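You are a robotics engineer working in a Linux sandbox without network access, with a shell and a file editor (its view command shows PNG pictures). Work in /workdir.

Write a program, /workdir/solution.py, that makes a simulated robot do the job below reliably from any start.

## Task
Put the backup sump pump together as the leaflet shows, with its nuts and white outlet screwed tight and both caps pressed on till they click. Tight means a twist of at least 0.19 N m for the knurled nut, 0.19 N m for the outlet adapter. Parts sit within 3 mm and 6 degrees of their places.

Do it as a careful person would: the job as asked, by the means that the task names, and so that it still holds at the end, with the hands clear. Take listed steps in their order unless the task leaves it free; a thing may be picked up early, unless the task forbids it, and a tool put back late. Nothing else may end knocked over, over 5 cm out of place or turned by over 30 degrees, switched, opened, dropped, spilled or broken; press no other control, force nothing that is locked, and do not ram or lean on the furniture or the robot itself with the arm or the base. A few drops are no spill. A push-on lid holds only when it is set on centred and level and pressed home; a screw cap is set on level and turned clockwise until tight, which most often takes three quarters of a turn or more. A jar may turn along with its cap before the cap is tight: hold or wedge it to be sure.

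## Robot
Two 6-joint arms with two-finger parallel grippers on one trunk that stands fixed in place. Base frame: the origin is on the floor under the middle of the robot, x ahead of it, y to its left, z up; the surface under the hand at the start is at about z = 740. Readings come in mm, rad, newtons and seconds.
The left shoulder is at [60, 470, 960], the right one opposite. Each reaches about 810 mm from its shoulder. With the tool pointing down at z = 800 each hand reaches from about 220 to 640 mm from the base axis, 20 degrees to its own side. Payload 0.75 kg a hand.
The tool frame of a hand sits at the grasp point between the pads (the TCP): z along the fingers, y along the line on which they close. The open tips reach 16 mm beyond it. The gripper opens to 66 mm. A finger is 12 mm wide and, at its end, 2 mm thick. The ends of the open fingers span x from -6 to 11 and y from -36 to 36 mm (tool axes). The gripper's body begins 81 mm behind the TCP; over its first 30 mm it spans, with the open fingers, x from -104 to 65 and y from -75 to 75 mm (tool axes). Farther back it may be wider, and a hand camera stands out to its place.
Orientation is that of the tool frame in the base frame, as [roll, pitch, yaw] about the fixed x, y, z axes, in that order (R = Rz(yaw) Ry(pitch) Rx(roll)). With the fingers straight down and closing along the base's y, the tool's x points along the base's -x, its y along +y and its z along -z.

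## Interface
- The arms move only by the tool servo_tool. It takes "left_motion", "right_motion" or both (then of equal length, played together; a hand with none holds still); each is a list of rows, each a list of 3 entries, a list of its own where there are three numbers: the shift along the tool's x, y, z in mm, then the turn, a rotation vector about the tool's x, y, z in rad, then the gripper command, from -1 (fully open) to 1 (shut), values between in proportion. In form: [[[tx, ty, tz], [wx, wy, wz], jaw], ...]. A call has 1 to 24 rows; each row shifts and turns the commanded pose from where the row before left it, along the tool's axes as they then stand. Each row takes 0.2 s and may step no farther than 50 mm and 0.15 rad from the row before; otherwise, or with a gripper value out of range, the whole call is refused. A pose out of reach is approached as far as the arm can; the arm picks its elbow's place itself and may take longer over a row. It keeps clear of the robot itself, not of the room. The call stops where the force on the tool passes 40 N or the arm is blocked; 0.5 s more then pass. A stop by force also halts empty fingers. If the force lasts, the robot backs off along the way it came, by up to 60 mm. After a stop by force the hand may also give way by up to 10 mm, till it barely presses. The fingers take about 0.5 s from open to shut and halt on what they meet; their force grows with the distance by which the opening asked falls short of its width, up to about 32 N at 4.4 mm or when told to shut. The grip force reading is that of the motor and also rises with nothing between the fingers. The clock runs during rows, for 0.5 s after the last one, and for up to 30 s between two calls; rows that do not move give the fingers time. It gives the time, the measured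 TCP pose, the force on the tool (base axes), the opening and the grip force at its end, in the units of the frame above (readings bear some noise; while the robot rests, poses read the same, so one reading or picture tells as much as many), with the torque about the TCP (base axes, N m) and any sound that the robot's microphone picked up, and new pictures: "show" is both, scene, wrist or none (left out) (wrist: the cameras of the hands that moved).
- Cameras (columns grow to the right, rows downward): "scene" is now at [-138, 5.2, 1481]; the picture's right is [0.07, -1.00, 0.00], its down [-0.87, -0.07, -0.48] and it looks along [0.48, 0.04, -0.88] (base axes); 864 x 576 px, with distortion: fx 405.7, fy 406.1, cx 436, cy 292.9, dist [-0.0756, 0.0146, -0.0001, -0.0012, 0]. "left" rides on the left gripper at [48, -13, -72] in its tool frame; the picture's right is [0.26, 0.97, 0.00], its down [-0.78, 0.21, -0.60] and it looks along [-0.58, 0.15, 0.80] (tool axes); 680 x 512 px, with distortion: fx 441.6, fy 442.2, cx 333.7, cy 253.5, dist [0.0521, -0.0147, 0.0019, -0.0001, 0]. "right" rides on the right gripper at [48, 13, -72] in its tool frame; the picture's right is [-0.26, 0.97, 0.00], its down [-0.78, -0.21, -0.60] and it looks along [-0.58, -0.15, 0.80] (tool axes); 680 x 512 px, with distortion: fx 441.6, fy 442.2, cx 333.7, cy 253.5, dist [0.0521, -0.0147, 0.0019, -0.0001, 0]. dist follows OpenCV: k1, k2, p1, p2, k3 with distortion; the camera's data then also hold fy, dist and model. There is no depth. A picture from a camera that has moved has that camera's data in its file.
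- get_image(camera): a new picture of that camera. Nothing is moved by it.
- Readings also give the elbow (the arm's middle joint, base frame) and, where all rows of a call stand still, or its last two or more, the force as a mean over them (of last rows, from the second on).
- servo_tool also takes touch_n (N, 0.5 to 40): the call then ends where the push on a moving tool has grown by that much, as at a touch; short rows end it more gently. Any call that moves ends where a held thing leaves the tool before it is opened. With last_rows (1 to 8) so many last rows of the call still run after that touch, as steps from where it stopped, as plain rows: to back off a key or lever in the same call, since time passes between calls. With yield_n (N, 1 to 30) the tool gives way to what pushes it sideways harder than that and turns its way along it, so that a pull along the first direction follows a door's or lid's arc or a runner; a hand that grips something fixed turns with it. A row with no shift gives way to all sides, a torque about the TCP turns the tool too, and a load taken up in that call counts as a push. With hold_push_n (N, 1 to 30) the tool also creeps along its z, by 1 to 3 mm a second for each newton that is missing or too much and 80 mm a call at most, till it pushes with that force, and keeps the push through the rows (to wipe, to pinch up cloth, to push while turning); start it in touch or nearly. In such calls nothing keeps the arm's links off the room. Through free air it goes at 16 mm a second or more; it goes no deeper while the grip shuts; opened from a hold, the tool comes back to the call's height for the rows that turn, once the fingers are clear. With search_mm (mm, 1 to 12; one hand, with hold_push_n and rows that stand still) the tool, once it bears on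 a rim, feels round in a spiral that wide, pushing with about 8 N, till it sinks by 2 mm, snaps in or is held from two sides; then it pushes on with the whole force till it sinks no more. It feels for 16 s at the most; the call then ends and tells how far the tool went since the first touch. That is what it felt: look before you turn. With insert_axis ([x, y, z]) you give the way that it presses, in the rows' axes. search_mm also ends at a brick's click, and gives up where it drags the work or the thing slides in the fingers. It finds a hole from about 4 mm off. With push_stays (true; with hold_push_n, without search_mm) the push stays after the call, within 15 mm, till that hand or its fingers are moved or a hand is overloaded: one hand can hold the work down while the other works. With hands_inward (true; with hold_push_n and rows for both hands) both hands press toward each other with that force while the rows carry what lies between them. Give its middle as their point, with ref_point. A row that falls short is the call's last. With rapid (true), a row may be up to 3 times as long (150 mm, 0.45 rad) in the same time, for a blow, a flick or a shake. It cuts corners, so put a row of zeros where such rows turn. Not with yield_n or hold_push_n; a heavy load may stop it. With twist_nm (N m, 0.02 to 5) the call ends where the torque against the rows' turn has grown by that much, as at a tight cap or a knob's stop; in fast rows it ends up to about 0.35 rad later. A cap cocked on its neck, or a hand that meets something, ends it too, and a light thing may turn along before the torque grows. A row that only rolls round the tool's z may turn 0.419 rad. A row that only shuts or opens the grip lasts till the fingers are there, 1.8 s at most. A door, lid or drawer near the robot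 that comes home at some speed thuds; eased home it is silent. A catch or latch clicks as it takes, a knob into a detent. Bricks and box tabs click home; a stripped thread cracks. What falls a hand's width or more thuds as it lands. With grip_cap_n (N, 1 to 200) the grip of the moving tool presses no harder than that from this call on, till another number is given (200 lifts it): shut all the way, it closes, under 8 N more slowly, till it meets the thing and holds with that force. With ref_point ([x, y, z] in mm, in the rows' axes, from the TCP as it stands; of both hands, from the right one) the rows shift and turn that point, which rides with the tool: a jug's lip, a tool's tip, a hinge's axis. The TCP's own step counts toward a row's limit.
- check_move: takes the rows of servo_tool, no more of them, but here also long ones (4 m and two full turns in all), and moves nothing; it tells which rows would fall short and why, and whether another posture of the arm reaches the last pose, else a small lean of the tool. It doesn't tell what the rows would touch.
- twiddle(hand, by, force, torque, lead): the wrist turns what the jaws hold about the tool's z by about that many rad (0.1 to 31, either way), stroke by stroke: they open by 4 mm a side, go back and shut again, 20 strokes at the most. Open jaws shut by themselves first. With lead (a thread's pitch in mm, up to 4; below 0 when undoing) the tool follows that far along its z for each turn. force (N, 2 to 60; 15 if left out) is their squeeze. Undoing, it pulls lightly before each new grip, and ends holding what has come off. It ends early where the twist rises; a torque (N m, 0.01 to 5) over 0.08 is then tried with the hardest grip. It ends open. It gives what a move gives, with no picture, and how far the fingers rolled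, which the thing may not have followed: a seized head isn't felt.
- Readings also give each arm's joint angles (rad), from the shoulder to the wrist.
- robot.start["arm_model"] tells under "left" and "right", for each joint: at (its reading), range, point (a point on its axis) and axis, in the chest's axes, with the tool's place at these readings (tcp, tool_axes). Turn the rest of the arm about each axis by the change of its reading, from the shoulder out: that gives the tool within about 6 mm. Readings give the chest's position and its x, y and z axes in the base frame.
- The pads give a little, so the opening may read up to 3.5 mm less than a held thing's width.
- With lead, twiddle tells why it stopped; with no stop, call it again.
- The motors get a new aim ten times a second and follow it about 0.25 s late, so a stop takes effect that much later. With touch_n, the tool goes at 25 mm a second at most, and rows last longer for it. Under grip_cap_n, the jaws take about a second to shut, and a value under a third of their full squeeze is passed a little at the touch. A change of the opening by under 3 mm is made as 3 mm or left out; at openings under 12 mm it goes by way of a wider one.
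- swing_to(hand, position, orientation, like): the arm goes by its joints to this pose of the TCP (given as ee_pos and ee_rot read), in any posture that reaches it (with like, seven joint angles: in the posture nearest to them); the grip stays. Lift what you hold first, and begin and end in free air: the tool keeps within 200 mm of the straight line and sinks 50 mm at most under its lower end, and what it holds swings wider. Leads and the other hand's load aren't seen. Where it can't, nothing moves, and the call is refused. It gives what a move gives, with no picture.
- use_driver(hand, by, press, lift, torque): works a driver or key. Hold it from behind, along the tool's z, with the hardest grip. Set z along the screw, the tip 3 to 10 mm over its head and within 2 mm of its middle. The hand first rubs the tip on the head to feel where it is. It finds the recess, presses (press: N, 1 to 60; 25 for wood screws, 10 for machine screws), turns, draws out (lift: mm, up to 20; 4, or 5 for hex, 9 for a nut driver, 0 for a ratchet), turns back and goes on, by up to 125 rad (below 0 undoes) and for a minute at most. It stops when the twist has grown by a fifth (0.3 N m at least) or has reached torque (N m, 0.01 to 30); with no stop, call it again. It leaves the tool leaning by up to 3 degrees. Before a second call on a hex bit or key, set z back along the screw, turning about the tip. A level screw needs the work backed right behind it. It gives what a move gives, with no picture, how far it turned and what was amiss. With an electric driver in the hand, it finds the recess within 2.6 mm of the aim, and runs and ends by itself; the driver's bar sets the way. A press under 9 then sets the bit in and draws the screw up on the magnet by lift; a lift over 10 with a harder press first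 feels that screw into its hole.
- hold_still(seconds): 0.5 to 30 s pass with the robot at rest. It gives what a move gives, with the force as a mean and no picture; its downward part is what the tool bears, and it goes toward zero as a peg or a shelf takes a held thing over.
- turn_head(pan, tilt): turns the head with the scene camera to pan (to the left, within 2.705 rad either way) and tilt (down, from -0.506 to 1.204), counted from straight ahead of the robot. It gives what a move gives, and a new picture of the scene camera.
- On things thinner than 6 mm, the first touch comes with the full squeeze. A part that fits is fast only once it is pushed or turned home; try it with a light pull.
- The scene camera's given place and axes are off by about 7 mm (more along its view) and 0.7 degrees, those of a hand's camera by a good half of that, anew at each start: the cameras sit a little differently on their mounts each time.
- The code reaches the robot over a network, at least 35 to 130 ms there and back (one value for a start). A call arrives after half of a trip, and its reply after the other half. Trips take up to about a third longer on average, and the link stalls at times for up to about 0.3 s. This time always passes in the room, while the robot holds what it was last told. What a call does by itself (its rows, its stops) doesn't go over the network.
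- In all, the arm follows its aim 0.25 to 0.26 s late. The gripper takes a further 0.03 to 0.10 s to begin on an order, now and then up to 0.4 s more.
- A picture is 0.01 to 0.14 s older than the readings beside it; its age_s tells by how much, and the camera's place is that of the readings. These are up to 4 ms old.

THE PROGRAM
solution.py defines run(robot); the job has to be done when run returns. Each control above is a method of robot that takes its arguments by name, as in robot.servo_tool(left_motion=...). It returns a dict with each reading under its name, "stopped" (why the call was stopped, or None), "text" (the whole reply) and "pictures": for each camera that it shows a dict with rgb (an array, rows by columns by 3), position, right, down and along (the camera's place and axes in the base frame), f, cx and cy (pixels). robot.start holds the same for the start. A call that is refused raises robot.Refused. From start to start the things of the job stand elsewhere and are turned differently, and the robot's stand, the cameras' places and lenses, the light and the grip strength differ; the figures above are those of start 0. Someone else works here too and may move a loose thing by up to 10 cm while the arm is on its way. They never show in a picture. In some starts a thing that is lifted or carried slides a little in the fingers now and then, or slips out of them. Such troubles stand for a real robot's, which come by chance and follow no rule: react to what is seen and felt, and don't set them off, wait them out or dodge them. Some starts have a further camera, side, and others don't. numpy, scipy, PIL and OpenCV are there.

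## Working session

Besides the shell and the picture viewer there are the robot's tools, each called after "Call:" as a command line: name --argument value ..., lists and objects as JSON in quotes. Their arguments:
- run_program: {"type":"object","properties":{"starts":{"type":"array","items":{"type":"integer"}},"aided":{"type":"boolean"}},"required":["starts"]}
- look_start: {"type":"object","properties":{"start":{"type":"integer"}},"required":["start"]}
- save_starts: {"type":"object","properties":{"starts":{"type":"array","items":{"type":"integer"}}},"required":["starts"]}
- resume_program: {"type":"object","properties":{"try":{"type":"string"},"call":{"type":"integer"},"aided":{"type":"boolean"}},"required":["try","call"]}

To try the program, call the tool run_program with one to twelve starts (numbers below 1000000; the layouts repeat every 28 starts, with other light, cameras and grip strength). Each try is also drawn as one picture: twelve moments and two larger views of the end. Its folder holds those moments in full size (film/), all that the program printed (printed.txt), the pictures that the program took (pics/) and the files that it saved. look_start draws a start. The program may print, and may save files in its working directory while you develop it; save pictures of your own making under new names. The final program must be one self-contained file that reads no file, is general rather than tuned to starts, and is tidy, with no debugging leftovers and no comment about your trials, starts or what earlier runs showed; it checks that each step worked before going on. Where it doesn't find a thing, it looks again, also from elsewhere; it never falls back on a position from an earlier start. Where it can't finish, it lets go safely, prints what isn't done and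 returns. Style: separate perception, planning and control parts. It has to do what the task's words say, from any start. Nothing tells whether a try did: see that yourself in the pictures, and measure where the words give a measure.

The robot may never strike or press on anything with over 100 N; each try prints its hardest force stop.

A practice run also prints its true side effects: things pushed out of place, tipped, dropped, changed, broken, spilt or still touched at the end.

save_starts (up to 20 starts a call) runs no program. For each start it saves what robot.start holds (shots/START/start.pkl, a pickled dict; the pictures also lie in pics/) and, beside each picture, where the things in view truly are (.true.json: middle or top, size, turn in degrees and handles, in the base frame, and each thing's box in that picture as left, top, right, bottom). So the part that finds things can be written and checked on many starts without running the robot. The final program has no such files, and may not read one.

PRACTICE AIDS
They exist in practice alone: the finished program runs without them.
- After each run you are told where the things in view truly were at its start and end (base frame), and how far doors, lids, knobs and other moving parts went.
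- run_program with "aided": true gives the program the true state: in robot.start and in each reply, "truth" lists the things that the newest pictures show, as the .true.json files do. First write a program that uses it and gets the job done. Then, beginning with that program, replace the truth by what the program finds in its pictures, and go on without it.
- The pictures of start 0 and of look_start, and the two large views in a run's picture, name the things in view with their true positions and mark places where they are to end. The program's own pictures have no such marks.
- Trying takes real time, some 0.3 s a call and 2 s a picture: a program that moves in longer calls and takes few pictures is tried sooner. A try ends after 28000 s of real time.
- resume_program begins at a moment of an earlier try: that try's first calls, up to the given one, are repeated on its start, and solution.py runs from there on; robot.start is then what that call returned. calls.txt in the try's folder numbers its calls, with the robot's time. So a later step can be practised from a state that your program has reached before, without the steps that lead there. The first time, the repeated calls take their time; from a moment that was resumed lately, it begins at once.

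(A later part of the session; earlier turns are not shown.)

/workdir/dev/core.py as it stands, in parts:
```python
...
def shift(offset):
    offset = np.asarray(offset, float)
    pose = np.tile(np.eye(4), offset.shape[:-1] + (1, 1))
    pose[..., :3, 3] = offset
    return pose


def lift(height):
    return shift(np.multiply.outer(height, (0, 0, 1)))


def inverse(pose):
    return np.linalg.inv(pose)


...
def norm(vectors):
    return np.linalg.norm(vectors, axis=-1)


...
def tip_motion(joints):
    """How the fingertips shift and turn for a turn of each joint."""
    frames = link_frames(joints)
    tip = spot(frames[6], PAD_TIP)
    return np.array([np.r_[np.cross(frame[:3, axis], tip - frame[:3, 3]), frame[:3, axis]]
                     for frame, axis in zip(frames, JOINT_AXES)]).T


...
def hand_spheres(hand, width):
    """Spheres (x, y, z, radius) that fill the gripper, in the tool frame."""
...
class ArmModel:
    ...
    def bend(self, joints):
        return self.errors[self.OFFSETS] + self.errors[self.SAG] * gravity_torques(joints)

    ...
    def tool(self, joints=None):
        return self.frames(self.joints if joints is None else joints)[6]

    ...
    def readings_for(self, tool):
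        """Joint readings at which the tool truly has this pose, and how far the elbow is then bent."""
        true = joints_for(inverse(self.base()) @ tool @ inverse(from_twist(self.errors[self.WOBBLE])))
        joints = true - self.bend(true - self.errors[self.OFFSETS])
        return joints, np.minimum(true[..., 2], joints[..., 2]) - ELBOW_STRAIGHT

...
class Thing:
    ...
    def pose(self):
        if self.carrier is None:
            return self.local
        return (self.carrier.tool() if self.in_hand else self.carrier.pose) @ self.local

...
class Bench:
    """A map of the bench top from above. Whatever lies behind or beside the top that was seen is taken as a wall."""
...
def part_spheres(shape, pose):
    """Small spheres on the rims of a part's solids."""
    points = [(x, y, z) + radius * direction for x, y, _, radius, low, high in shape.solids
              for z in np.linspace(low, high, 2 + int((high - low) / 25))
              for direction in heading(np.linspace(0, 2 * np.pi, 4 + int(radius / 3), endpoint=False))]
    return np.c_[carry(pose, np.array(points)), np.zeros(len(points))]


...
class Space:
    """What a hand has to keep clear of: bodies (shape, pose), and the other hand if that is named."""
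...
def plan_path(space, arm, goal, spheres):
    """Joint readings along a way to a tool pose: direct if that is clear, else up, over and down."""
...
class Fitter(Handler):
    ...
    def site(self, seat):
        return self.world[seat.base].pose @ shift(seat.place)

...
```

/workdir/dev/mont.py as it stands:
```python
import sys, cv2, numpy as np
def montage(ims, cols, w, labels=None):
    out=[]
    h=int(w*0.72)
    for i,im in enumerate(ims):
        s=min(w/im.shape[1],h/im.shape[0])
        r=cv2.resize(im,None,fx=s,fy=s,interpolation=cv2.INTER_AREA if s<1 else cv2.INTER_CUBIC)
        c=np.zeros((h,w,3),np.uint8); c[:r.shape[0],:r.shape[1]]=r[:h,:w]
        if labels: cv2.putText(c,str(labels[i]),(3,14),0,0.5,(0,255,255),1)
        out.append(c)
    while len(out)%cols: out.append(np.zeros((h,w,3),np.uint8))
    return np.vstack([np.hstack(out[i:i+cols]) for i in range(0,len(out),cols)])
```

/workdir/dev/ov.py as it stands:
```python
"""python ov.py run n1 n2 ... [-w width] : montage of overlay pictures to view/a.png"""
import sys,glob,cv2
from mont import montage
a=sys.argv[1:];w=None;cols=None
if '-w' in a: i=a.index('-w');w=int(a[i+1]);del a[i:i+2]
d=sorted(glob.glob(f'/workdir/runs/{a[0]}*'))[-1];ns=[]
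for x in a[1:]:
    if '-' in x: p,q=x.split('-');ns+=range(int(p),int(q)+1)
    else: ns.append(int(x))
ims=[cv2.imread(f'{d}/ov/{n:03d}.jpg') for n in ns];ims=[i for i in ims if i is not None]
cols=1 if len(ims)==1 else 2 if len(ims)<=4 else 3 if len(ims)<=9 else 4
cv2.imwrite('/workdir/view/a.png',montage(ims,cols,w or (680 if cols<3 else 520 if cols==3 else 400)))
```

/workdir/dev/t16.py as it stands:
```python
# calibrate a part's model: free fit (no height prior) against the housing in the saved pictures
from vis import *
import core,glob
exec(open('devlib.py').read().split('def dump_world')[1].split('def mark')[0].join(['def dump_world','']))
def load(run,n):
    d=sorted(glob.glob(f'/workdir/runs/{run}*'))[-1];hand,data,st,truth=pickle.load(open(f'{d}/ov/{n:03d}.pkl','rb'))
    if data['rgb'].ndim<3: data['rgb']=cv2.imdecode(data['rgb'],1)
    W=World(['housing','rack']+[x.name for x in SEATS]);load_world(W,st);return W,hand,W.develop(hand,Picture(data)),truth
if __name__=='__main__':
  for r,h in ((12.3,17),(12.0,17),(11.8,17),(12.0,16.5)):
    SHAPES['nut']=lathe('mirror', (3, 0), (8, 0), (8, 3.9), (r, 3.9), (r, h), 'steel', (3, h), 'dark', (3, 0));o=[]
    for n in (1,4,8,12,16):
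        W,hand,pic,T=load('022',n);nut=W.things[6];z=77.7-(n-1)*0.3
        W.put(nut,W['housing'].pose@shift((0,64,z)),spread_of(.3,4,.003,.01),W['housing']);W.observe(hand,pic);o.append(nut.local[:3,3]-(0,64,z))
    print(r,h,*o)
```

Call:
run_program --starts '[0,3]' --aided true

```text
start 0: the program crashed; ended at 361 s after 135 calls; force stops 7, the hardest at 40 N; side effects: standby motor is still touched; picture: runs/032_start0/film.png
truly, at the start (base frame, mm): pump housing middle [444.0, -18.0, 782.0], turned 102.0 degrees; impeller shaft middle [590.0, -195.0, 782.0], turned -90.0 degrees; impeller middle [405.0, 451.0, 766.0], turned 157.0 degrees; seal ring middle [402.0, 302.0, 752.0], turned -90.0 degrees; pump motor middle [553.0, 235.0, 776.0], turned 73.0 degrees; check poppet middle [539.0, -438.0, 759.0], turned -144.0 degrees; riser pipe middle [481.0, -465.0, 780.0], turned 126.0 degrees; float rod middle [590.0, -315.0, 811.0], turned -90.0 degrees; float bumper middle [288.0, -32.0, 747.0], turned -90.0 degrees; float middle [422.0, -264.0, 765.0], turned 106.0 degrees; knurled nut middle [431.0, -199.0, 748.0], turned -77.0 degrees; knurled nut middle [603.0, -29.0, 748.0], turned -138.0 degrees; knurled nut middle [379.0, 194.0, 748.0], turned 156.0 degrees; terminal cap middle [667.0, 483.0, 750.0], turned -83.0 degrees; outlet adapter middle [510.0, -361.0, 763.0], turned 91.0 degrees; float stop middle [441.0, -356.0, 749.0], turned 31.0 degrees
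truly, at the end (base frame, mm): pump housing middle [421.0, 6.0, 782.0], turned 98.0 degrees; impeller middle [422.0, 1.0, 790.0], turned -153.0 degrees; seal ring middle [423.0, 0.0, 789.0], turned 177.0 degrees; pump motor middle [381.0, 50.0, 930.0], turned 98.0 degrees; check poppet middle [539.0, -438.0, 759.0], turned -144.0 degrees; riser pipe middle [481.0, -465.0, 780.0], turned 126.0 degrees; float rod middle [590.0, -315.0, 811.0], turned -90.0 degrees; float bumper middle [288.0, -32.0, 747.0], turned -90.0 degrees; float middle [422.0, -264.0, 765.0], turned 106.0 degrees; knurled nut middle [431.0, -199.0, 748.0], turned -77.0 degrees; knurled nut middle [603.0, -29.0, 748.0], turned -138.0 degrees; knurled nut middle [379.0, 194.0, 748.0], turned 156.0 degrees; outlet adapter middle [510.0, -361.0, 763.0], turned 91.0 degrees; float stop middle [441.0, -356.0, 749.0], turned 31.0 degrees; leaflet middle [805.0, 78.0, 873.0], turned -95.0 degrees
given up the left arm was stopped on its way
Traceback (most recent call last):
  File "solution.py", line 2257, in run
    for h in SIDE: w.park(h)
                   ~~~~~~^^^
  File "solution.py", line 1733, in park
    self.travel(hand, shift(place) @ pointing(bearing(place - SHOULDER[hand]), 0))
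    ~~~~~~~~~~~^^^^^^^^^^^^^^^^^^^^^^^^^^^^^^^^^^^^^^^^^^^^^^^^^^^^^^^^^^^^^^^^^^^
  File "solution.py", line 1725, in travel
    raise Setback(f'the {hand} arm was stopped on its way', arm.tool()[:3, 3])
<run_path>.Setback: the left arm was stopped on its way

start 3: the program ran to its end; ended at 810 s after 278 calls; force stops 0; side effects: none; picture: runs/032_start3/film.png
truly, at the start (base frame, mm): pump housing middle [414.0, 80.0, 782.0], turned -94.0 degrees; impeller shaft middle [540.0, -95.0, 782.0], turned -90.0 degrees; impeller middle [380.0, 580.0, 766.0], turned 141.0 degrees; seal ring middle [328.0, 386.0, 755.0], turned -86.0 degrees; pump motor middle [487.0, 347.0, 776.0], turned 168.0 degrees; check poppet middle [587.0, -158.0, 759.0], turned -55.0 degrees; riser pipe middle [303.0, -105.0, 780.0], turned 96.0 degrees; float rod middle [540.0, -215.0, 811.0], turned -90.0 degrees; float bumper middle [344.0, -283.0, 747.0], turned 70.0 degrees; float middle [643.0, -269.0, 765.0], turned 157.0 degrees; knurled nut middle [291.0, 170.0, 748.0], turned -72.0 degrees; knurled nut middle [449.0, -136.0, 748.0], turned -175.0 degrees; knurled nut middle [532.0, 209.0, 748.0], turned -113.0 degrees; terminal cap middle [603.0, 490.0, 750.0], turned -108.0 degrees; outlet adapter middle [347.0, -176.0, 763.0], turned -57.0 degrees; float stop middle [238.0, 66.0, 749.0], turned 77.0 degrees
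truly, at the end (base frame, mm): pump housing middle [414.0, 81.0, 782.0], turned -94.0 degrees; impeller shaft middle [414.0, 87.0, 784.0], turned -125.0 degrees; impeller middle [414.0, 87.0, 790.0], turned 80.0 degrees; seal ring middle [413.0, 87.0, 789.0], turned -81.0 degrees; pump motor middle [427.0, 86.0, 832.0], turned -94.0 degrees; check poppet middle [587.0, -158.0, 759.0], turned -55.0 degrees; riser pipe middle [303.0, -105.0, 780.0], turned 96.0 degrees; float rod middle [540.0, -215.0, 811.0], turned -90.0 degrees; float bumper middle [344.0, -283.0, 747.0], turned 70.0 degrees; float middle [643.0, -269.0, 765.0], turned 157.0 degrees; knurled nut middle [301.0, 169.0, 753.0], turned -44.0 degrees; knurled nut middle [449.0, -136.0, 748.0], turned -175.0 degrees; knurled nut middle [478.0, 82.0, 820.0], turned 28.0 degrees; terminal cap middle [603.0, 490.0, 750.0], turned -108.0 degrees; outlet adapter middle [347.0, -176.0, 763.0], turned -57.0 degrees; float stop middle [238.0, 66.0, 749.0], turned 77.0 degrees
given up the nut is not seen where it should be
```

```bash
cd /workdir/dev; W=200 ./lg 032_start0 | grep -v -E ' pic |settle' | tail -70
```

```text
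 179.0   in hand [-0.3 -0.1 -0.7 -0.1  1.1 -0.2]
 185.4   REGAINED housing
 187.3   at [-1.7 -1.5 30.5  0.3  0.1 -0. ]
 188.7   at [-1.1 -2.1 22.1 -0.3  0.  -0.3]
 191.8   lowered 9 [ 0.2 -0.5  9.8 -0.1  0.   0.3] [0.0, 0.4, 2.8]
 191.8    TRUE pump housing in housing [-0.  0.  0.] foot [740.0, 824.0] tilt 0 yaw 98.0
 191.8    TRUE impeller shaft in housing [ 0.9 -0.3 16. ] foot [756.0, 832.0] tilt 0 yaw -75.0
 193.2   lowered -2.0 [ 0.2 -0.8 -0.2 -0.3 -0.1  0. ] [0.5, 0.9, 6.5]
 193.2    TRUE pump housing in housing [-0.  0.  0.] foot [740.0, 824.0] tilt 0 yaw 98.0
 193.2    TRUE impeller shaft in housing [ 0.9 -0.3  6. ] foot [746.0, 822.0] tilt 0 yaw -75.0
 195.8   rests [ 0.1 -0.1 -0.   0.3 -0.2  0. ]
 195.8    TRUE pump housing in housing [-0.  0.  0.] foot [740.0, 824.0] tilt 0 yaw 98.0
 195.8    TRUE impeller shaft in housing [ 0.9 -0.3  6. ] foot [746.0, 822.0] tilt 0 yaw -75.0
 197.1 [real 134] CHECKPOINT shaft call 64 197.1_3841_51
 197.1 [real 134] ===== impeller
 197.1 leg impeller left goal 1.2 goal [0.4 0.2] lean 10.0
 220.4   shut impeller 22.9 32.2
 222.1   in hand [-0.5  0.1 -0.8  0.3  0.1  0.2]
 232.7   at [-0.7 -2.2 71.  -0.3  0.2 -0.2]
 234.2   at [ 1.5  0.1 58.8  0.  -0.1  0.2]
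 236.6   lowered 47 [-0.2 -1.6 51.9 -0.3  0.2  0. ] [0.3, -1.6, 5.5]
 236.6    TRUE impeller shaft in housing [-0.2 -1.1  6. ] foot [746.0, 822.0] tilt 2 yaw -75.0
 236.6    TRUE impeller in housing [-1.2 -1.  79. ] foot [819.0, 871.0] tilt 0 yaw -151.0
 239.5   lowered -2.0 [-0.5 -1.1  8.4  0.5 -0.6  0.3] [-0.3, 1.1, 6.9]
 239.5    TRUE impeller shaft in housing [-1.2 -1.   6. ] foot [746.0, 822.0] tilt 2 yaw -74.0
 239.5    TRUE impeller in housing [-1.2 -1.  35. ] foot [774.0, 828.0] tilt 1 yaw -152.0
 241.0   press 4 F [0.4, 1.0, 7.5] foot [0.7 0.5 2.8] w 22.7 clicks 0
 242.2   press 8 F [3.3, -3.9, 9.4] foot [ 2.2  0.8 -2. ] w 22.7 clicks 0
 243.3   press 12 F [0.5, 1.5, 12.6] foot [ 2.4  0.8 -2.1] w 22.7 clicks 0
 244.5   press 16 F [3.2, -2.1, 16.1] foot [ 2.1  0.7 -2.3] w 22.7 clicks 0
 247.8   rests [-0.   0.1 -1.8  0.   0.1 -0. ]
 247.8    TRUE impeller shaft in housing [ 0.9 -0.3  6. ] foot [746.0, 822.0] tilt 1 yaw -75.0
 247.8    TRUE impeller in housing [ 0.9 -0.3 24. ] foot [764.0, 816.0] tilt 0 yaw -154.0
 249.2 [real 185] CHECKPOINT impeller call 87 249.2_-3_-3501
 249.2 [real 185] ===== ring
 249.2 leg ring left goal 18.86 goal [18.6 18.5] lean 0.0
 261.1   shut ring 5.1 32.4
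 262.9   in hand [-1.4 -0.5  0.2 -0.   0.1  0.1]
 272.2   at [ 0.5  0.2 17.5  0.1 -0.2  0. ]
 273.8   at [-0.1 -0.1  8.   0.2 -0.1  0.1]
 275.3   lowered 2 [ 0.5  0.4  2.  -0.1 -0.  -0.3] [-5.8, 8.5, 2.1]
 275.3    TRUE pump housing in housing [-0.  0.  0.] foot [740.0, 824.0] tilt 0 yaw 98.0
 275.3    TRUE seal ring in housing [-0.1 -0.2 48. ] foot [787.0, 795.0] tilt 1 yaw 177.0
 278.0   rests [ 0.6  0.4 -0.5 -0.5 -0.1 -0. ]
 278.0    TRUE pump housing in housing [-0.  0.  0.] foot [740.0, 824.0] tilt 0 yaw 98.0
 278.0    TRUE seal ring in housing [-0.2 -1.1 46. ] foot [786.0, 792.0] tilt 0 yaw 177.0
 279.4 [real 217] CHECKPOINT ring call 102 279.4_108_-3504
 279.4 [real 217] ===== motor
 279.4 leg motor left goal 1.87 goal [0.4 0.2] lean 10.0
 290.6   shut motor 55.7 32.3
 292.4   in hand [ 0.6  0.  -1.3  0.  -0.6 -0.4]
 294.1   stop stopped in row 5 (left hand): the force on the tool passed its limit at 40 N (the readings are from after the  F [0.5, 0.0, -2.8] M [0.04, 0.14, 0.01]
 294.9 SETBACK the left arm was stopped on its way
 296.9   stop stopped in row 6 (left hand): the force on the tool passed its limit at 40 N (the readings are from after the  F [1.4, 0.2, -2.5] M [0.15, 0.09, -0.01]
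 297.7 search [] right 83.11 [570.5 -22.7 904.2]
 320.0 search [] right 25.6 [570.5 -22.7 904.2]
 322.0 [real 258] ===== motor
 345.5 SETBACK the housing is not seen where it should be
 347.7 search [] right 83.41 [ 361.8 -155.3 1054.7]
 349.4   stop stopped in row 4 (left hand): the force on the tool passed its limit at 40 N (the readings are from after the  F [0.6, -0.1, -3.2] M [0.12, 0.09, -0.02]
 350.2 SETBACK the left arm was stopped on its way
 352.0   stop stopped in row 6 (left hand): the force on the tool passed its limit at 40 N (the readings are from after the  F [1.3, -2.6, -3.8] M [0.07, 0.09, 0.01]
 352.8 search [] right 82.84 [ 361.8 -155.3 1054.7]
 354.2   stop stopped in row 4 (left hand): the force on the tool passed its limit at 40 N (the readings are from after the  F [-9.5, 12.2, -8.2] M [-0.14, -0.15, -0.03]
 355.0 SETBACK the left arm was stopped on its way
 356.8 search [] right 81.57 [ 445.6 -221.4  940.7]
 358.2   stop stopped in row 5 (left hand): the force on the tool passed its limit at 40 N (the readings are from after the  F [-7.8, 12.0, -8.0] M [0.03, 0.02, -0.03]
 359.1 SETBACK the left arm was stopped on its way
 359.1 GIVEN UP the left arm was stopped on its way
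 360.4   stop stopped in row 4 (left hand): the force on the tool passed its limit at 40 N (the readings are from after the  F [-9.7, 13.2, -8.6] M [-0.24, -0.14, -0.03]
```

```bash
cd /workdir/dev; W=200 ./lg 032_start3 | grep -v -E ' pic |settle|  at ' | tail -130
```

```text
 265.0    TRUE seal ring in housing [-0.1  0.6 46. ] foot [786.0, 792.0] tilt 0 yaw -81.0
 266.5 [real 204] CHECKPOINT ring call 98 266.5_1199_-3709
 266.5 [real 204] ===== motor
 266.5 leg motor left goal 1.4 goal [0.  0.7] lean 0.0
 277.8   shut motor 55.7 28.9
 279.6   in hand [ 0.  -0.1 -0.2 -0.4 -0.2 -0.2]
 289.9   REGAINED motor
 289.9 SETBACK the housing is not seen where it should be
 292.3 search [] right 81.95 [ 317.3 -130.3  937.5]
 307.6 search [] right 27.63 [ 403.5 -191.   904.2]
 314.4 [real 251] ===== motor
 331.0   REGAINED motor housing
 336.4   lowered 23 [ 0.1  0.5 23.5 -0.  -0.  -0.1] [1.0, -0.9, -2.7]
 336.4    TRUE pump housing in housing [0. 0. 0.] foot [740.0, 824.0] tilt 0 yaw -94.0
 336.4    TRUE pump motor in housing [-0.8  0.4 76. ] foot [816.0, 889.0] tilt 0 yaw -94.0
 338.6   lowered -2.0 [-0.6  0.  -0.3 -0.  -0.   0.2] [2.4, -2.3, 4.5]
 338.6    TRUE pump housing in housing [0. 0. 0.] foot [740.0, 824.0] tilt 0 yaw -94.0
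 338.6    TRUE pump motor in housing [-0.7 -0.6 52. ] foot [792.0, 865.0] tilt 0 yaw -94.0
 341.6   rests [-0.3 -0.2 -0.5 -0.1  0.1  0.1]
 341.6    TRUE pump housing in housing [0. 0. 0.] foot [740.0, 824.0] tilt 0 yaw -94.0
 341.6    TRUE pump motor in housing [-0.7 -0.6 52. ] foot [792.0, 865.0] tilt 0 yaw -94.0
 343.1 [real 284] CHECKPOINT motor call 123 343.1_828_-3693
 343.1 leg nut left goal 0.17 goal [0.2 2.4] lean 0.0
 343.1 leg nut right bench 5.17 goal [0.2 2.4] lean 0.0
 343.1 leg nut left goal 0.44 goal [0.2 2.4] lean 0.0
 343.1 [real 284] ===== nut
 343.1 leg nut left goal 0.17 goal [0.2 2.4] lean 0.0
 353.9   shut nut 23.8 28.9
 355.8   in hand [-1.4  0.1 -0.  -0.   1.1 -0.3]
 367.1   lowered 4 [ 1.7 -0.5 10.6  0.2 -0.2  0.2] [-2.4, 2.6, 8.5]
 367.1    TRUE pump housing in housing [0. 0. 0.] foot [740.0, 824.0] tilt 0 yaw -94.0
 367.1    TRUE knurled nut in housing [ 0.5 64.8 83.7] foot [823.0, 841.0] tilt 2 yaw -120.0
 372.7   lowered 4 [ 0.8 -0.6  9.9  0.1 -0.1 -0.2] [0.7, 0.2, 8.4]
 372.7    TRUE pump housing in housing [0. 0. 0.] foot [740.0, 824.0] tilt 0 yaw -94.0
 372.7    TRUE knurled nut in housing [ 0.5 63.8 83.7] foot [822.0, 841.0] tilt 2 yaw -120.0
 379.5   lowered 4 [ 0.3 -0.3  4.9 -0.4 -0.6  0.2] [4.1, -3.1, 8.0]
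 379.5    TRUE pump housing in housing [0. 0. 0.] foot [740.0, 824.0] tilt 0 yaw -94.0
 379.5    TRUE knurled nut in housing [-0.5 63.7 78. ] foot [818.0, 835.0] tilt 0 yaw -119.0
 382.0   rests [-0.2 -0.1  5.6 -0.1 -0.7  0. ]
 382.0    TRUE pump housing in housing [0. 0. 0.] foot [740.0, 824.0] tilt 0 yaw -94.0
 382.0    TRUE knurled nut in housing [-0.5 63.7 78. ] foot [818.0, 835.0] tilt 0 yaw -119.0
 382.0   strokes left 29 0.0
 395.8   stroke 0 h 5.25 angle 139.45 w 23.8 M [-0.07, 0.04, 0.04] F [-6.1, 5.8, 3.4] off [-0.2  0.2 19.3]
 401.0   stroke 1 h 4.86 angle 139.66 w 23.8 M [0.03, 0.26, 0.04] F [-1.4, 1.1, 4.4] off [-0.5  0.  16.8]
 405.9   stroke 2 h 4.47 angle 139.39 w 23.3 M [-0.13, 0.12, 0.02] F [-2.1, 2.2, 3.6] off [-0.2 -0.  16.1]
 410.7   stroke 3 h 4.08 angle 139.45 w 23.8 M [0.16, 0.2, 0.03] F [5.1, -3.7, 6.9] off [ 0.   0.3 14.5]
 413.2    TRUE pump motor in housing [-0.7 -0.6 52. ] foot [792.0, 865.0] tilt 0 yaw -94.0
 413.2    TRUE knurled nut in housing [-0.5 63.7 76. ] foot [816.0, 833.0] tilt 0 yaw 42.0
 416.0   stroke 4 h 4.12 angle 139.44 w 23.5 M [-0.09, -0.11, 0.08] F [-9.8, 8.6, 1.5] off [-1.3 -0.4 15.3]
 421.6   stroke 5 h 3.73 angle 139.79 w 23.5 M [-0.01, -0.08, 0.04] F [-4.4, 4.6, 2.7] off [-0.3  0.  14.7]
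 427.1   stroke 6 h 3.34 angle 139.58 w 24.0 M [-0.24, -0.02, 0.09] F [-3.9, 3.7, 4.2] off [ 0.6  0.3 14.6]
 432.7   stroke 7 h 2.95 angle 139.37 w 23.3 M [-0.04, -0.03, 0.06] F [-4.7, 5.0, 5.1] off [-1.7 -0.5 14.1]
 435.1    TRUE pump motor in housing [-0.7 -0.6 52. ] foot [792.0, 865.0] tilt 0 yaw -94.0
 435.1    TRUE knurled nut in housing [-0.5 63.7 75. ] foot [815.0, 832.0] tilt 0 yaw -152.0
 439.1   stroke 8 h 3.85 angle 139.5 w 23.5 M [-0.18, -0.15, 0.04] F [1.7, -1.8, -7.4] off [-1.  -0.3 13.9]
 443.7   stroke 9 h 3.46 angle 139.42 w 24.0 M [0.06, -0.13, 0.01] F [-4.7, 5.0, 3.4] off [-1.3 -0.4 14.7]
 449.2   stroke 10 h 3.07 angle 139.73 w 23.3 M [-0.06, 0.0, 0.03] F [-3.9, 3.4, 4.1] off [-0.7 -0.2 14.3]
 453.8   stroke 11 h 2.68 angle 139.78 w 23.8 M [-0.08, -0.26, 0.0] F [-4.0, 3.8, 4.0] off [-0.2  0.1 13.5]
 456.2    TRUE pump motor in housing [-0.7 -0.6 52. ] foot [792.0, 865.0] tilt 0 yaw -94.0
 456.2    TRUE knurled nut in housing [-0.5 63.7 73. ] foot [813.0, 830.0] tilt 0 yaw 10.0
 460.6   stroke 12 h 2.43 angle 139.79 w 23.8 M [0.1, -0.14, 0.02] F [8.6, -6.7, -0.7] off [-1.   0.1 13.5]
 465.4   stroke 13 h 2.04 angle 139.52 w 23.3 M [0.07, 0.22, 0.06] F [-0.2, -0.1, 5.3] off [-0.5 -0.1 13.5]
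 471.3   stroke 14 h 1.66 angle 139.61 w 23.8 M [-0.06, -0.13, 0.05] F [-0.7, 0.5, 3.6] off [-0.1  0.2 11.9]
 476.1   stroke 15 h 1.27 angle 138.36 w 23.3 M [0.03, -0.14, 0.22] F [-3.2, 3.2, 4.0] off [ 0.   0.1 12.9]
 478.3    TRUE pump motor in housing [-0.8  0.4 53.5] foot [791.0, 868.0] tilt 2 yaw -94.0
 478.3    TRUE knurled nut in housing [-0.5 63.7 72. ] foot [812.0, 829.0] tilt 0 yaw -177.0
 481.9   stop stopped in row 8 (left hand): the torque grew by the amount asked; the commanded pose is now the measured one F [-9.9, 8.5, -0.4] M [-0.13, -0.15, -0.03]
 482.6   stroke 16 h 1.23 angle 107.72 w 23.5 M [0.28, 0.08, 0.05] F [13.0, -12.2, 0.5] off [-0.7 -0.1 12.1]
 485.1    TRUE pump motor in housing [-0.8  0.4 52.5] foot [791.0, 868.0] tilt 1 yaw -94.0
 485.1    TRUE knurled nut in housing [-0.5 63.7 72. ] foot [812.0, 829.0] tilt 0 yaw 157.0
 491.8   stroke 17 h 1.12 angle 39.44 w 23.8 M [0.06, 0.03, 0.11] F [-1.6, 1.4, 3.2] off [-1.5  0.8 12.2]
 498.6   stroke 18 h 1.01 angle 38.67 w 23.5 M [-0.17, -0.09, 0.28] F [-11.7, 9.6, 2.4] off [ 1.  -2.5 12.8]
 507.2   stroke 19 h 0.9 angle 39.32 w 23.1 M [-0.18, -0.21, 0.17] F [-11.2, 9.8, 1.5] off [ 0.3 -1.7 10.7]
 508.9    TRUE pump motor in housing [-0.8  1.4 54.5] foot [791.0, 871.0] tilt 3 yaw -94.0
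 508.9    TRUE knurled nut in housing [-0.5 63.7 72. ] foot [812.0, 829.0] tilt 0 yaw 131.0
 516.4   stroke 20 h 1.19 angle 39.81 w 23.8 M [-0.18, -0.19, 0.15] F [-11.1, 10.2, 1.1] off [-0.1 -1.  10.7]
 523.2   stroke 21 h 1.08 angle 38.9 w 23.5 M [0.05, -0.08, 0.27] F [1.4, 0.5, 8.0] off [ 1.2 -2.4 12.9]
 532.4   stroke 22 h 0.97 angle 39.52 w 23.1 M [0.02, -0.01, 0.22] F [-3.3, 5.2, 6.1] off [ 0.9 -2.7 11.9]
 539.4   stroke 23 h 0.86 angle 39.43 w 22.4 M [-0.23, -0.13, 0.25] F [-15.5, 14.3, 3.7] off [ 3.1 -6.5 10.5]
 541.0    TRUE pump motor in housing [ 0.2  1.4 54.5] foot [790.0, 872.0] tilt 4 yaw -94.0
 541.0    TRUE knurled nut in housing [ 0.5 63.8 71. ] foot [811.0, 829.0] tilt 0 yaw 92.0
 546.5   stroke 24 h 1.15 angle 39.81 w 22.0 M [-0.15, -0.23, 0.17] F [-13.4, 12.4, 2.8] off [ 2.7 -5.9 11.2]
 554.1   stroke 25 h 1.04 angle 39.79 w 22.2 M [-0.08, -0.02, 0.21] F [-5.1, 4.5, 5.9] off [ 3.5 -6.9 11.9]
 561.7   stroke 26 h 0.93 angle 39.5 w 22.0 M [0.03, -0.16, 0.21] F [-1.8, 3.5, 8.2] off [ 3.3 -6.5 12.1]
 569.2   stroke 27 h 0.82 angle 40.55 w 22.4 M [0.02, -0.15, 0.05] F [-6.9, 8.4, 7.8] off [ 2.6 -5.7 12.5]
 570.9    TRUE pump motor in housing [ 0.2  0.4 53.5] foot [791.0, 870.0] tilt 3 yaw -94.0
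 570.9    TRUE knurled nut in housing [ 0.5 63.8 71. ] foot [811.0, 828.0] tilt 0 yaw 49.0
 578.8   stroke 28 h 0.0 angle 40.14 w 22.2 M [0.07, -0.16, 0.22] F [-2.0, 4.0, 7.9] off [ 3.8 -7.  10.5]
 586.4   stroke 29 h 0.0 angle 39.79 w 23.1 M [0.22, 0.13, 0.15] F [6.7, -4.0, 6.6] off [ 1.6 -3.6 10.1]
 593.4   stroke 30 h 0.0 angle 39.77 w 23.1 M [-0.01, -0.2, 0.14] F [-9.0, 10.5, 3.2] off [ 1.5 -3.8 12.3]
 600.2   stroke 31 h 0.0 angle 39.36 w 23.1 M [0.0, -0.04, 0.19] F [-5.8, 8.1, 6.1] off [ 2.4 -4.8 10.9]
 602.0    TRUE pump motor in housing [ 0.2  1.4 55.5] foot [790.0, 874.0] tilt 5 yaw -94.0
 602.0    TRUE knurled nut in housing [ 0.5 63.8 71. ] foot [811.0, 828.0] tilt 0 yaw 35.0
 607.5   stroke 32 h 0.0 angle 39.89 w 22.4 M [-0.13, -0.12, 0.13] F [-13.0, 14.9, 4.0] off [ 2.7 -6.1  9.7]
 614.1   stroke 33 h 0.0 angle 40.06 w 23.1 M [-0.16, -0.09, 0.08] F [-12.6, 14.0, 3.1] off [ 2.1 -4.7  8.8]
 620.9   stroke 34 h 0.0 angle 40.27 w 20.0 M [0.06, -0.07, 0.05] F [-16.8, 19.3, 9.9] off [  5.5 -10.1  11.3]
 626.5   stop stopped in row 12 (left hand): the torque grew by the amount asked; the commanded pose is now the measured one F [2.5, -1.6, 1.7] M [0.24, 0.13, 0.04]
 627.3   stroke 35 h 0.0 angle 16.9 w 20.7 M [0.26, 0.79, -0.17] F [18.2, -8.4, 2.6] off [ 8.6 -6.2 12.5]
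 628.3    TRUE pump motor in housing [ 0.3 -0.6 52.5] foot [791.0, 867.0] tilt 1 yaw -94.0
 628.3    TRUE knurled nut in housing [ 0.5 63.8 71. ] foot [811.0, 828.0] tilt 0 yaw 24.0
 630.9 [real 765] CHECKPOINT nut call 226 630.9_532_-3698
 630.9 leg nut right bench 5.02 goal [0.  2.4] lean 0.0
 630.9 leg nut left goal 0.3 goal [0.  2.4] lean 0.0
 630.9 [real 765] ===== nut
 630.9 leg nut left goal 0.3 goal [0.  2.4] lean 0.0
 643.5   REGAINED nut
 648.2   shut nut 16.7 28.9
 649.2 SETBACK the fingers did not get the nut
 651.0 search [] right 76.73 [249.7 -55.2 937.5]
 665.5 search [] right 24.86 [356.6 -30.7 904.2]
 671.4 [real 791] ===== nut
 671.4 leg nut left goal 0.27 goal [0.  2.4] lean 0.0
 686.7 SETBACK the nut is not seen where it should be
 689.0 search [] right 76.26 [249.7 -55.2 937.5]
 702.8 search [] right 24.87 [356.6 -30.7 904.2]
 708.7 [real 811] ===== nut
 708.7 leg nut left goal 0.27 goal [0.  2.4] lean 0.0
 724.0 SETBACK the nut is not seen where it should be
 726.9 search [] right 78.69 [249.7 -55.2 937.5]
 740.7 search [] right 24.55 [356.6 -30.7 904.2]
 746.7 [real 833] ===== nut
 746.7 leg nut left goal 0.28 goal [0.  2.4] lean 0.0
 762.0 SETBACK the nut is not seen where it should be
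 765.0 search [] right 78.03 [249.7 -55.2 937.5]
 778.8 search [] right 24.71 [356.6 -30.7 904.2]
 784.7 [real 856] ===== nut
 784.7 leg nut left goal 0.28 goal [0.  2.4] lean 0.0
 801.1 SETBACK the nut is not seen where it should be
 801.1 GIVEN UP the nut is not seen where it should be
 809.5 [real 869] == end
```

```bash
cd /workdir/dev; grep -n -E '^ *(28[0-9]|33[01]|63[0-9]|64[0-9])\.[0-9] ' /workdir/runs/032_start3/log.txt | cut -c1-150 | head -90; grep -n -A3 -E '^(10[3-9]|11[0-9])[ :.]' /workdir/runs/032_start0/calls.txt | cut -c1-250 | head -20
```

```text
353: 289.9         motor q0.26 c0.80 s1 n605 sh0.81
354: 289.9         motor q0.86 c0.91 s7 n653 sh0.81
355: 289.9   REGAINED motor
356: 289.9     pic 57 left seen | miss
357: 289.9 SETBACK the housing is not seen where it should be
385: 331.0         motor q0.23 c0.79 s4 n636 sh0.83
386: 331.0         motor q0.89 c0.93 s9 n666 sh0.84
387: 331.0         housing q0.83 c0.86 s0 n11 sh0.33
388: 331.0   REGAINED motor housing
389: 331.0     pic 60 left seen | miss
618: 630.9 [real 765] CHECKPOINT nut call 226 630.9_532_-3698
619: 630.9 leg nut right bench 5.02 goal [0.  2.4] lean 0.0
620: 630.9 leg nut left goal 0.3 goal [0.  2.4] lean 0.0
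621: 630.9 [real 765] ===== nut
622: 630.9 leg nut left goal 0.3 goal [0.  2.4] lean 0.0
623: 639.7         housing q0.58 c0.60 s12 n187 sh0.66
624: 639.7         motor q0.14 c0.57 s4 n161 sh0.71
625: 639.7         nut q0.87 c0.90 s23 n77 sh1.00
626: 639.7         stop q0.75 c0.40 s3 n14 sh0.26
627: 639.7     pic 93 left seen housing nut stop | miss motor3
628: 641.7         nut q0.81 c0.60 s0 n92 sh0.94
629: 641.7         housing q0.49 c0.55 s4 n123 sh0.52
630: 641.7     pic 94 left seen nut | miss motor3
631: 643.5         nut q0.30 c0.34 s0 n113 sh0.94
632: 643.5         housing q0.47 c0.56 s3 n52 sh0.45
633: 643.5         nut q0.68 c0.66 s11 n83 sh0.69
634: 643.5   REGAINED nut
635: 643.5     pic 95 left seen | miss motor3
636: 643.5   settle [-17.5  -6.3  -0.6]
637: 644.9   settle [-2.7 -1.2 -0.8]
638: 645.6   settle [-1.1  1.3 -1.1]
639: 646.4   settle [-0.9  1.2 -0.4]
640: 648.2   shut nut 16.7 28.9
641: 649.2 SETBACK the fingers did not get the nut
103:103 284.6 s servo_tool
104:104 286.5 s servo_tool
105:105 289.0 s servo_tool
106:106 290.6 s servo_tool
107:107 292.4 s servo_tool
108:108 294.1 s servo_tool
109:109 294.9 s swing_to
110:110 296.9 s servo_tool
111:111 297.7 s swing_to
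112:112 303.2 s servo_tool
113:113 307.9 s servo_tool
114:114 313.3 s servo_tool
115:115 318.7 s servo_tool
116:116 320.0 s servo_tool
117:117 322.0 s servo_tool
118:118 327.7 s servo_tool
119:119 333.1 s servo_tool
120-120 334.0 s servo_tool
121-121 339.4 s servo_tool
122-122 344.8 s servo_tool
```

```bash
cd /workdir/dev; python ov.py 032_start3 56 57 60 92 93 94 95 96 98
```

```text
(no output)
```

View /workdir/view/a.png

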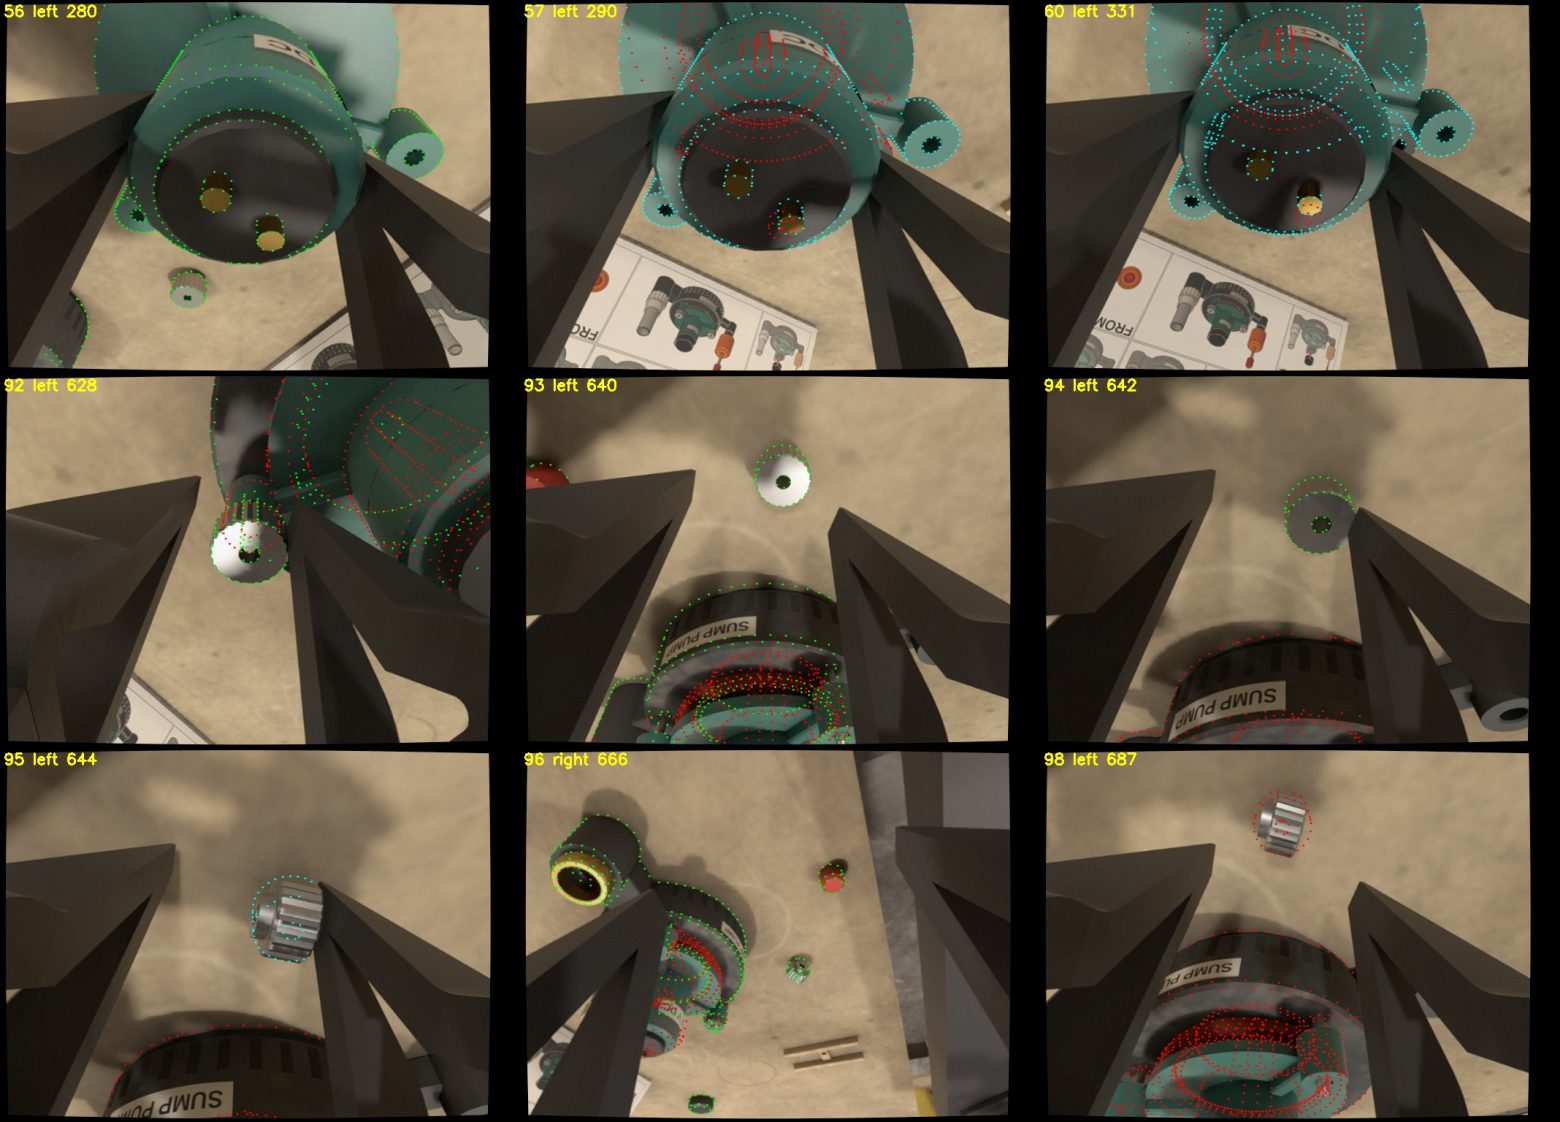

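```bash
cd /workdir/dev; grep -n 'pic' /workdir/runs/032_start0/log.txt | grep -E ' (292|345|320)\.' ; cat > t19.py <<'EOF'
from t16 import *
import sys
W,hand,pic,T=load('032_start0',int(sys.argv[1]));arm=W.arms[hand]
print(hand,np.degrees(arm.joints),arm.tool()[:3,3],np.degrees(arm.readings_for(arm.tool())[1]))
b=Bench();m=W['motor'];site=W['housing'].pose@shift((0,0,52));goal=site@lift(67)@inverse(m.local)
sp=np.vstack([hand_spheres(hand,56),part_spheres(m.shape,m.local)])
P=plan_path(Space(W,b),arm,goal,sp)
for q in P[:12]:
    J=tip_motion(q);Ji=np.linalg.inv(np.r_[J[:3]/1000,J[3:]]).T
    print(np.degrees(q).round(1),arm.tool(q)[:3,3].round(),'N per Nm',norm(Ji[:3].T).round(1))
EOF
python t19.py $(grep 'pic' /workdir/runs/032_start0/log.txt | grep -E ' 292\.' | awk '{print $3}')
```

```text
389: 292.4     pic 60 left seen motor nut | miss
398: 320.0     pic 61 right seen nut cap housing | miss
408: 345.5     pic 63 left seen motor rack rod | miss
left [-24.23  48.95  63.61  -4.16  65.65  59.07] [556.49 220.22 799.07] 51.573776141900076
[-24.2  47.1  62.7  -4.   68.4  58.6] [556. 220. 821.] N per Nm [1.8 4.2 7.6 0.1 4.3 1.9]
[-24.3  45.4  61.5  -3.8  71.3  58.2] [556. 220. 843.] N per Nm [1.8 4.3 7.8 0.1 4.3 1.9]
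[-24.3  44.   59.7  -3.7  74.4  57.7] [556. 220. 866.] N per Nm [1.8 4.4 8.  0.1 4.4 1.9]
[-24.3  42.8  57.5  -3.6  77.7  57.2] [556. 220. 888.] N per Nm [1.8 4.5 8.4 0.1 4.6 1.9]
[-24.3  42.   54.8  -3.5  81.3  56.7] [556. 220. 910.] N per Nm [1.8 4.7 8.9 0.1 4.8 1.9]
[-26.   42.5  54.   -3.   81.2  53.5] [552. 205. 910.] N per Nm [1.8 4.8 9.1 0.1 4.9 1.9]
[-27.7  42.9  53.1  -2.5  81.2  50.2] [548. 191. 910.] N per Nm [1.8 4.9 9.2 0.1 5.  1.9]
[-29.5  43.4  52.3  -2.   81.2  47. ] [542. 176. 910.] N per Nm [1.8 5.  9.4 0.1 5.1 1.8]
[-31.2  43.8  51.5  -1.5  81.1  43.7] [537. 162. 910.] N per Nm [1.8 5.1 9.6 0.1 5.2 1.8]
[-32.9  44.3  50.6  -1.   81.1  40.5] [531. 147. 910.] N per Nm [1.8 5.2 9.8 0.1 5.3 1.8]
[-34.7  44.8  49.8  -0.6  81.   37.3] [524. 133. 909.] N per Nm [ 1.8  5.3 10.   0.1  5.4  1.8]
[-36.4  45.2  49.   -0.1  81.   34. ] [517. 119. 909.] N per Nm [ 1.8  5.4 10.2  0.2  5.5  1.8]
```

```bash
cd /workdir/dev; cat > t19.py <<'EOF'
from t16 import *
import sys
for n in sys.argv[2:]:
  W,hand,pic,T=load(sys.argv[1],int(n));arm=W.arms[hand]
  print(n,hand,np.degrees(arm.joints),arm.tool()[:3,3],'bend',np.degrees(arm.bend(arm.joints)),'est',W['motor'].place,[(t['centre'],t['foot_top_z'],t['tilt']) for t in T if t['name']=='pump motor'])
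EOF
python t19.py 032_start0 57 58 59 60 63; grep -E '^ *2(7[9]|8[0-9]|9[0-4])\.' /workdir/runs/032_start0/log.txt | cut -c1-150;  grep -E '^ *2(3[3-9]|[45][0-9])\.' /workdir/runs/023_start0/log.txt | grep -v -E '^ *[0-9.]* {7,}'| cut -c1-150; python t19.py 032_start3 54 55 56 57
```

```text
57 left [-22.59  41.2   63.34  -4.39  70.77  59.7 ] [563.45 233.2  874.95] bend [ 0.4   0.05 -0.72 -4.19 -0.36 -1.79] est [564.42 219.63 740.  ] [([553.0, 235.0, 776.0], [740.0, 813.0], 0)]
58 left [-23.2   44.71  64.88  -4.51  65.67  59.95] [564.39 226.8  834.27] bend [ 0.39  0.07 -0.72 -4.19 -0.37 -1.81] est [564.35 219.62 739.99] [([553.0, 235.0, 776.0], [740.0, 813.0], 0)]
59 left [-24.18  49.75  64.57  -4.58  60.79  60.09] [565.51 216.67 787.92] bend [ 0.39  0.08 -0.72 -4.18 -0.37 -1.81] est [564.35 219.61 739.98] [([553.0, 235.0, 776.0], [740.0, 813.0], 0)]
60 left [-24.23  48.95  63.61  -4.16  65.65  59.07] [556.49 220.22 799.07] bend [ 0.39  0.1  -0.73 -4.17 -0.37 -1.81] est [553.43 224.7  751.89] [([544.0, 239.0, 789.0], [749.0, 829.0], 3)]
63 left [-54.    50.23  41.35   4.7   80.89   1.26] [417.93 -12.09 901.91] bend [ 0.42  0.1  -0.73 -4.17 -0.37 -1.8 ] est [415.59  -8.92 854.73] [([407.0, 0.0, 891.0], [853.0, 929.0], 1)]
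 279.4 [real 217] CHECKPOINT ring call 102 279.4_108_-3504
 279.4 [real 217] ===== motor
 279.4 leg motor left goal 1.87 goal [0.4 0.2] lean 10.0
 284.6         motor q0.93 c0.92 s0 n428 sh0.76
 284.6         adapter q0.76 c0.88 s0 n39 sh1.00
 284.6         nut q0.90 c0.78 s0 n36 sh1.00
 284.6         poppet q0.83 c0.73 s1 n15 sh1.00
 284.6         rack q0.96 c0.81 s0 n163 sh1.00
 284.6         rod q0.57 c0.78 s2 n19 sh0.49
 284.6     pic 57 left seen motor adapter nut poppet rack rod | miss
 286.5         motor q0.92 c0.89 s1 n563 sh0.83
 286.5         nut q0.72 c0.78 s0 n41 sh1.00
 286.5         adapter q0.62 c0.92 s0 n16 sh0.51
 286.5         rack q0.98 c0.81 s0 n155 sh0.83
 286.5     pic 58 left seen motor nut adapter rack | miss
 289.0         motor q0.86 c0.83 s1 n611 sh0.81
 289.0         nut q0.76 c0.78 s0 n47 sh1.00
 289.0     pic 59 left seen motor nut | miss
 289.0   settle [ 0.4 -0.4 -0.8]
 290.6   shut motor 55.7 32.3
 292.4         motor q0.84 c0.84 s0 n535 sh0.80
 292.4         nut q0.90 c0.78 s1 n48 sh1.00
 292.4     pic 60 left seen motor nut | miss
 292.4   in hand [ 0.6  0.  -1.3  0.  -0.6 -0.4]
 294.1   stop stopped in row 5 (left hand): the force on the tool passed its limit at 40 N (the readings are from after the  F [0.5, 0.0, -2.8] M [0.0
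 294.9 SETBACK the left arm was stopped on its way
 233.8 [real 169] CHECKPOINT ring call 78 233.8_122_-3498
 233.8 [real 169] ===== motor
 233.8 leg motor left hold (2, 14) cost 1.7 2.3 -1
 240.0     pic 53 left seen motor adapter rod nut riser poppet housing rack | miss
 242.0     pic 54 left seen motor adapter riser nut poppet rack rod housing | miss
 244.6     pic 55 left seen motor adapter nut poppet rack rod housing | miss
 244.6   settle [-1.  -1.4 -1.5]
 245.7   settle [ 0.3 -2.3  1.4]
 246.5   settle [-0.7 -1.5  1.1]
 247.3   settle [-1.3  0.8 -2. ]
 249.2   shut motor 55.4 32.1
 251.0     pic 56 left seen motor nut poppet rack rod adapter | miss
 251.0   in hand [ 1.8  0.   4.4 -0.  -0.  -0. ]
 257.8     pic 57 left seen motor rod nut nut float rack | miss
 257.8   at [ 1.1  2.4 60.9  0.6 -0.6 -0. ]
 259.4     pic 58 left seen motor rod nut nut rack float | miss
 259.4   at [ 0.1 -0.2 46.3 -0.2 -0.1 -0. ]
54 left [-13.72  26.89  95.85  -4.25  56.36  59.15] [487.17 354.72 837.08] bend [-1.14  0.69 -0.05  3.69  0.69 -1.27] est [486.58 358.14 740.02] [([487.0, 347.0, 776.0], [740.0, 813.0], 0)]
55 left [-13.68  32.5   97.23  -4.25  49.41  59.02] [488.22 355.27 788.26] bend [-1.13  0.69 -0.04  3.69  0.69 -1.27] est [486.57 358.18 740.  ] [([487.0, 347.0, 776.0], [740.0, 813.0], 0)]
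56 left [-13.6   28.81  96.47  -4.26  55.21  59.  ] [483.19 356.85 819.82] bend [-1.13  0.69 -0.05  3.69  0.7  -1.27] est [481.16 359.91 772.06] [([482.0, 349.0, 808.0], [771.0, 846.0], 1)]
57 left [-45.65  35.35  66.39  -4.63  77.03 -70.85] [411.98  89.34 904.65] bend [-1.14  0.65 -0.04  3.69  0.69 -1.28] est [409.32  88.14 856.8 ] [([422.0, 87.0, 888.0], [852.0, 925.0], 0)]
```

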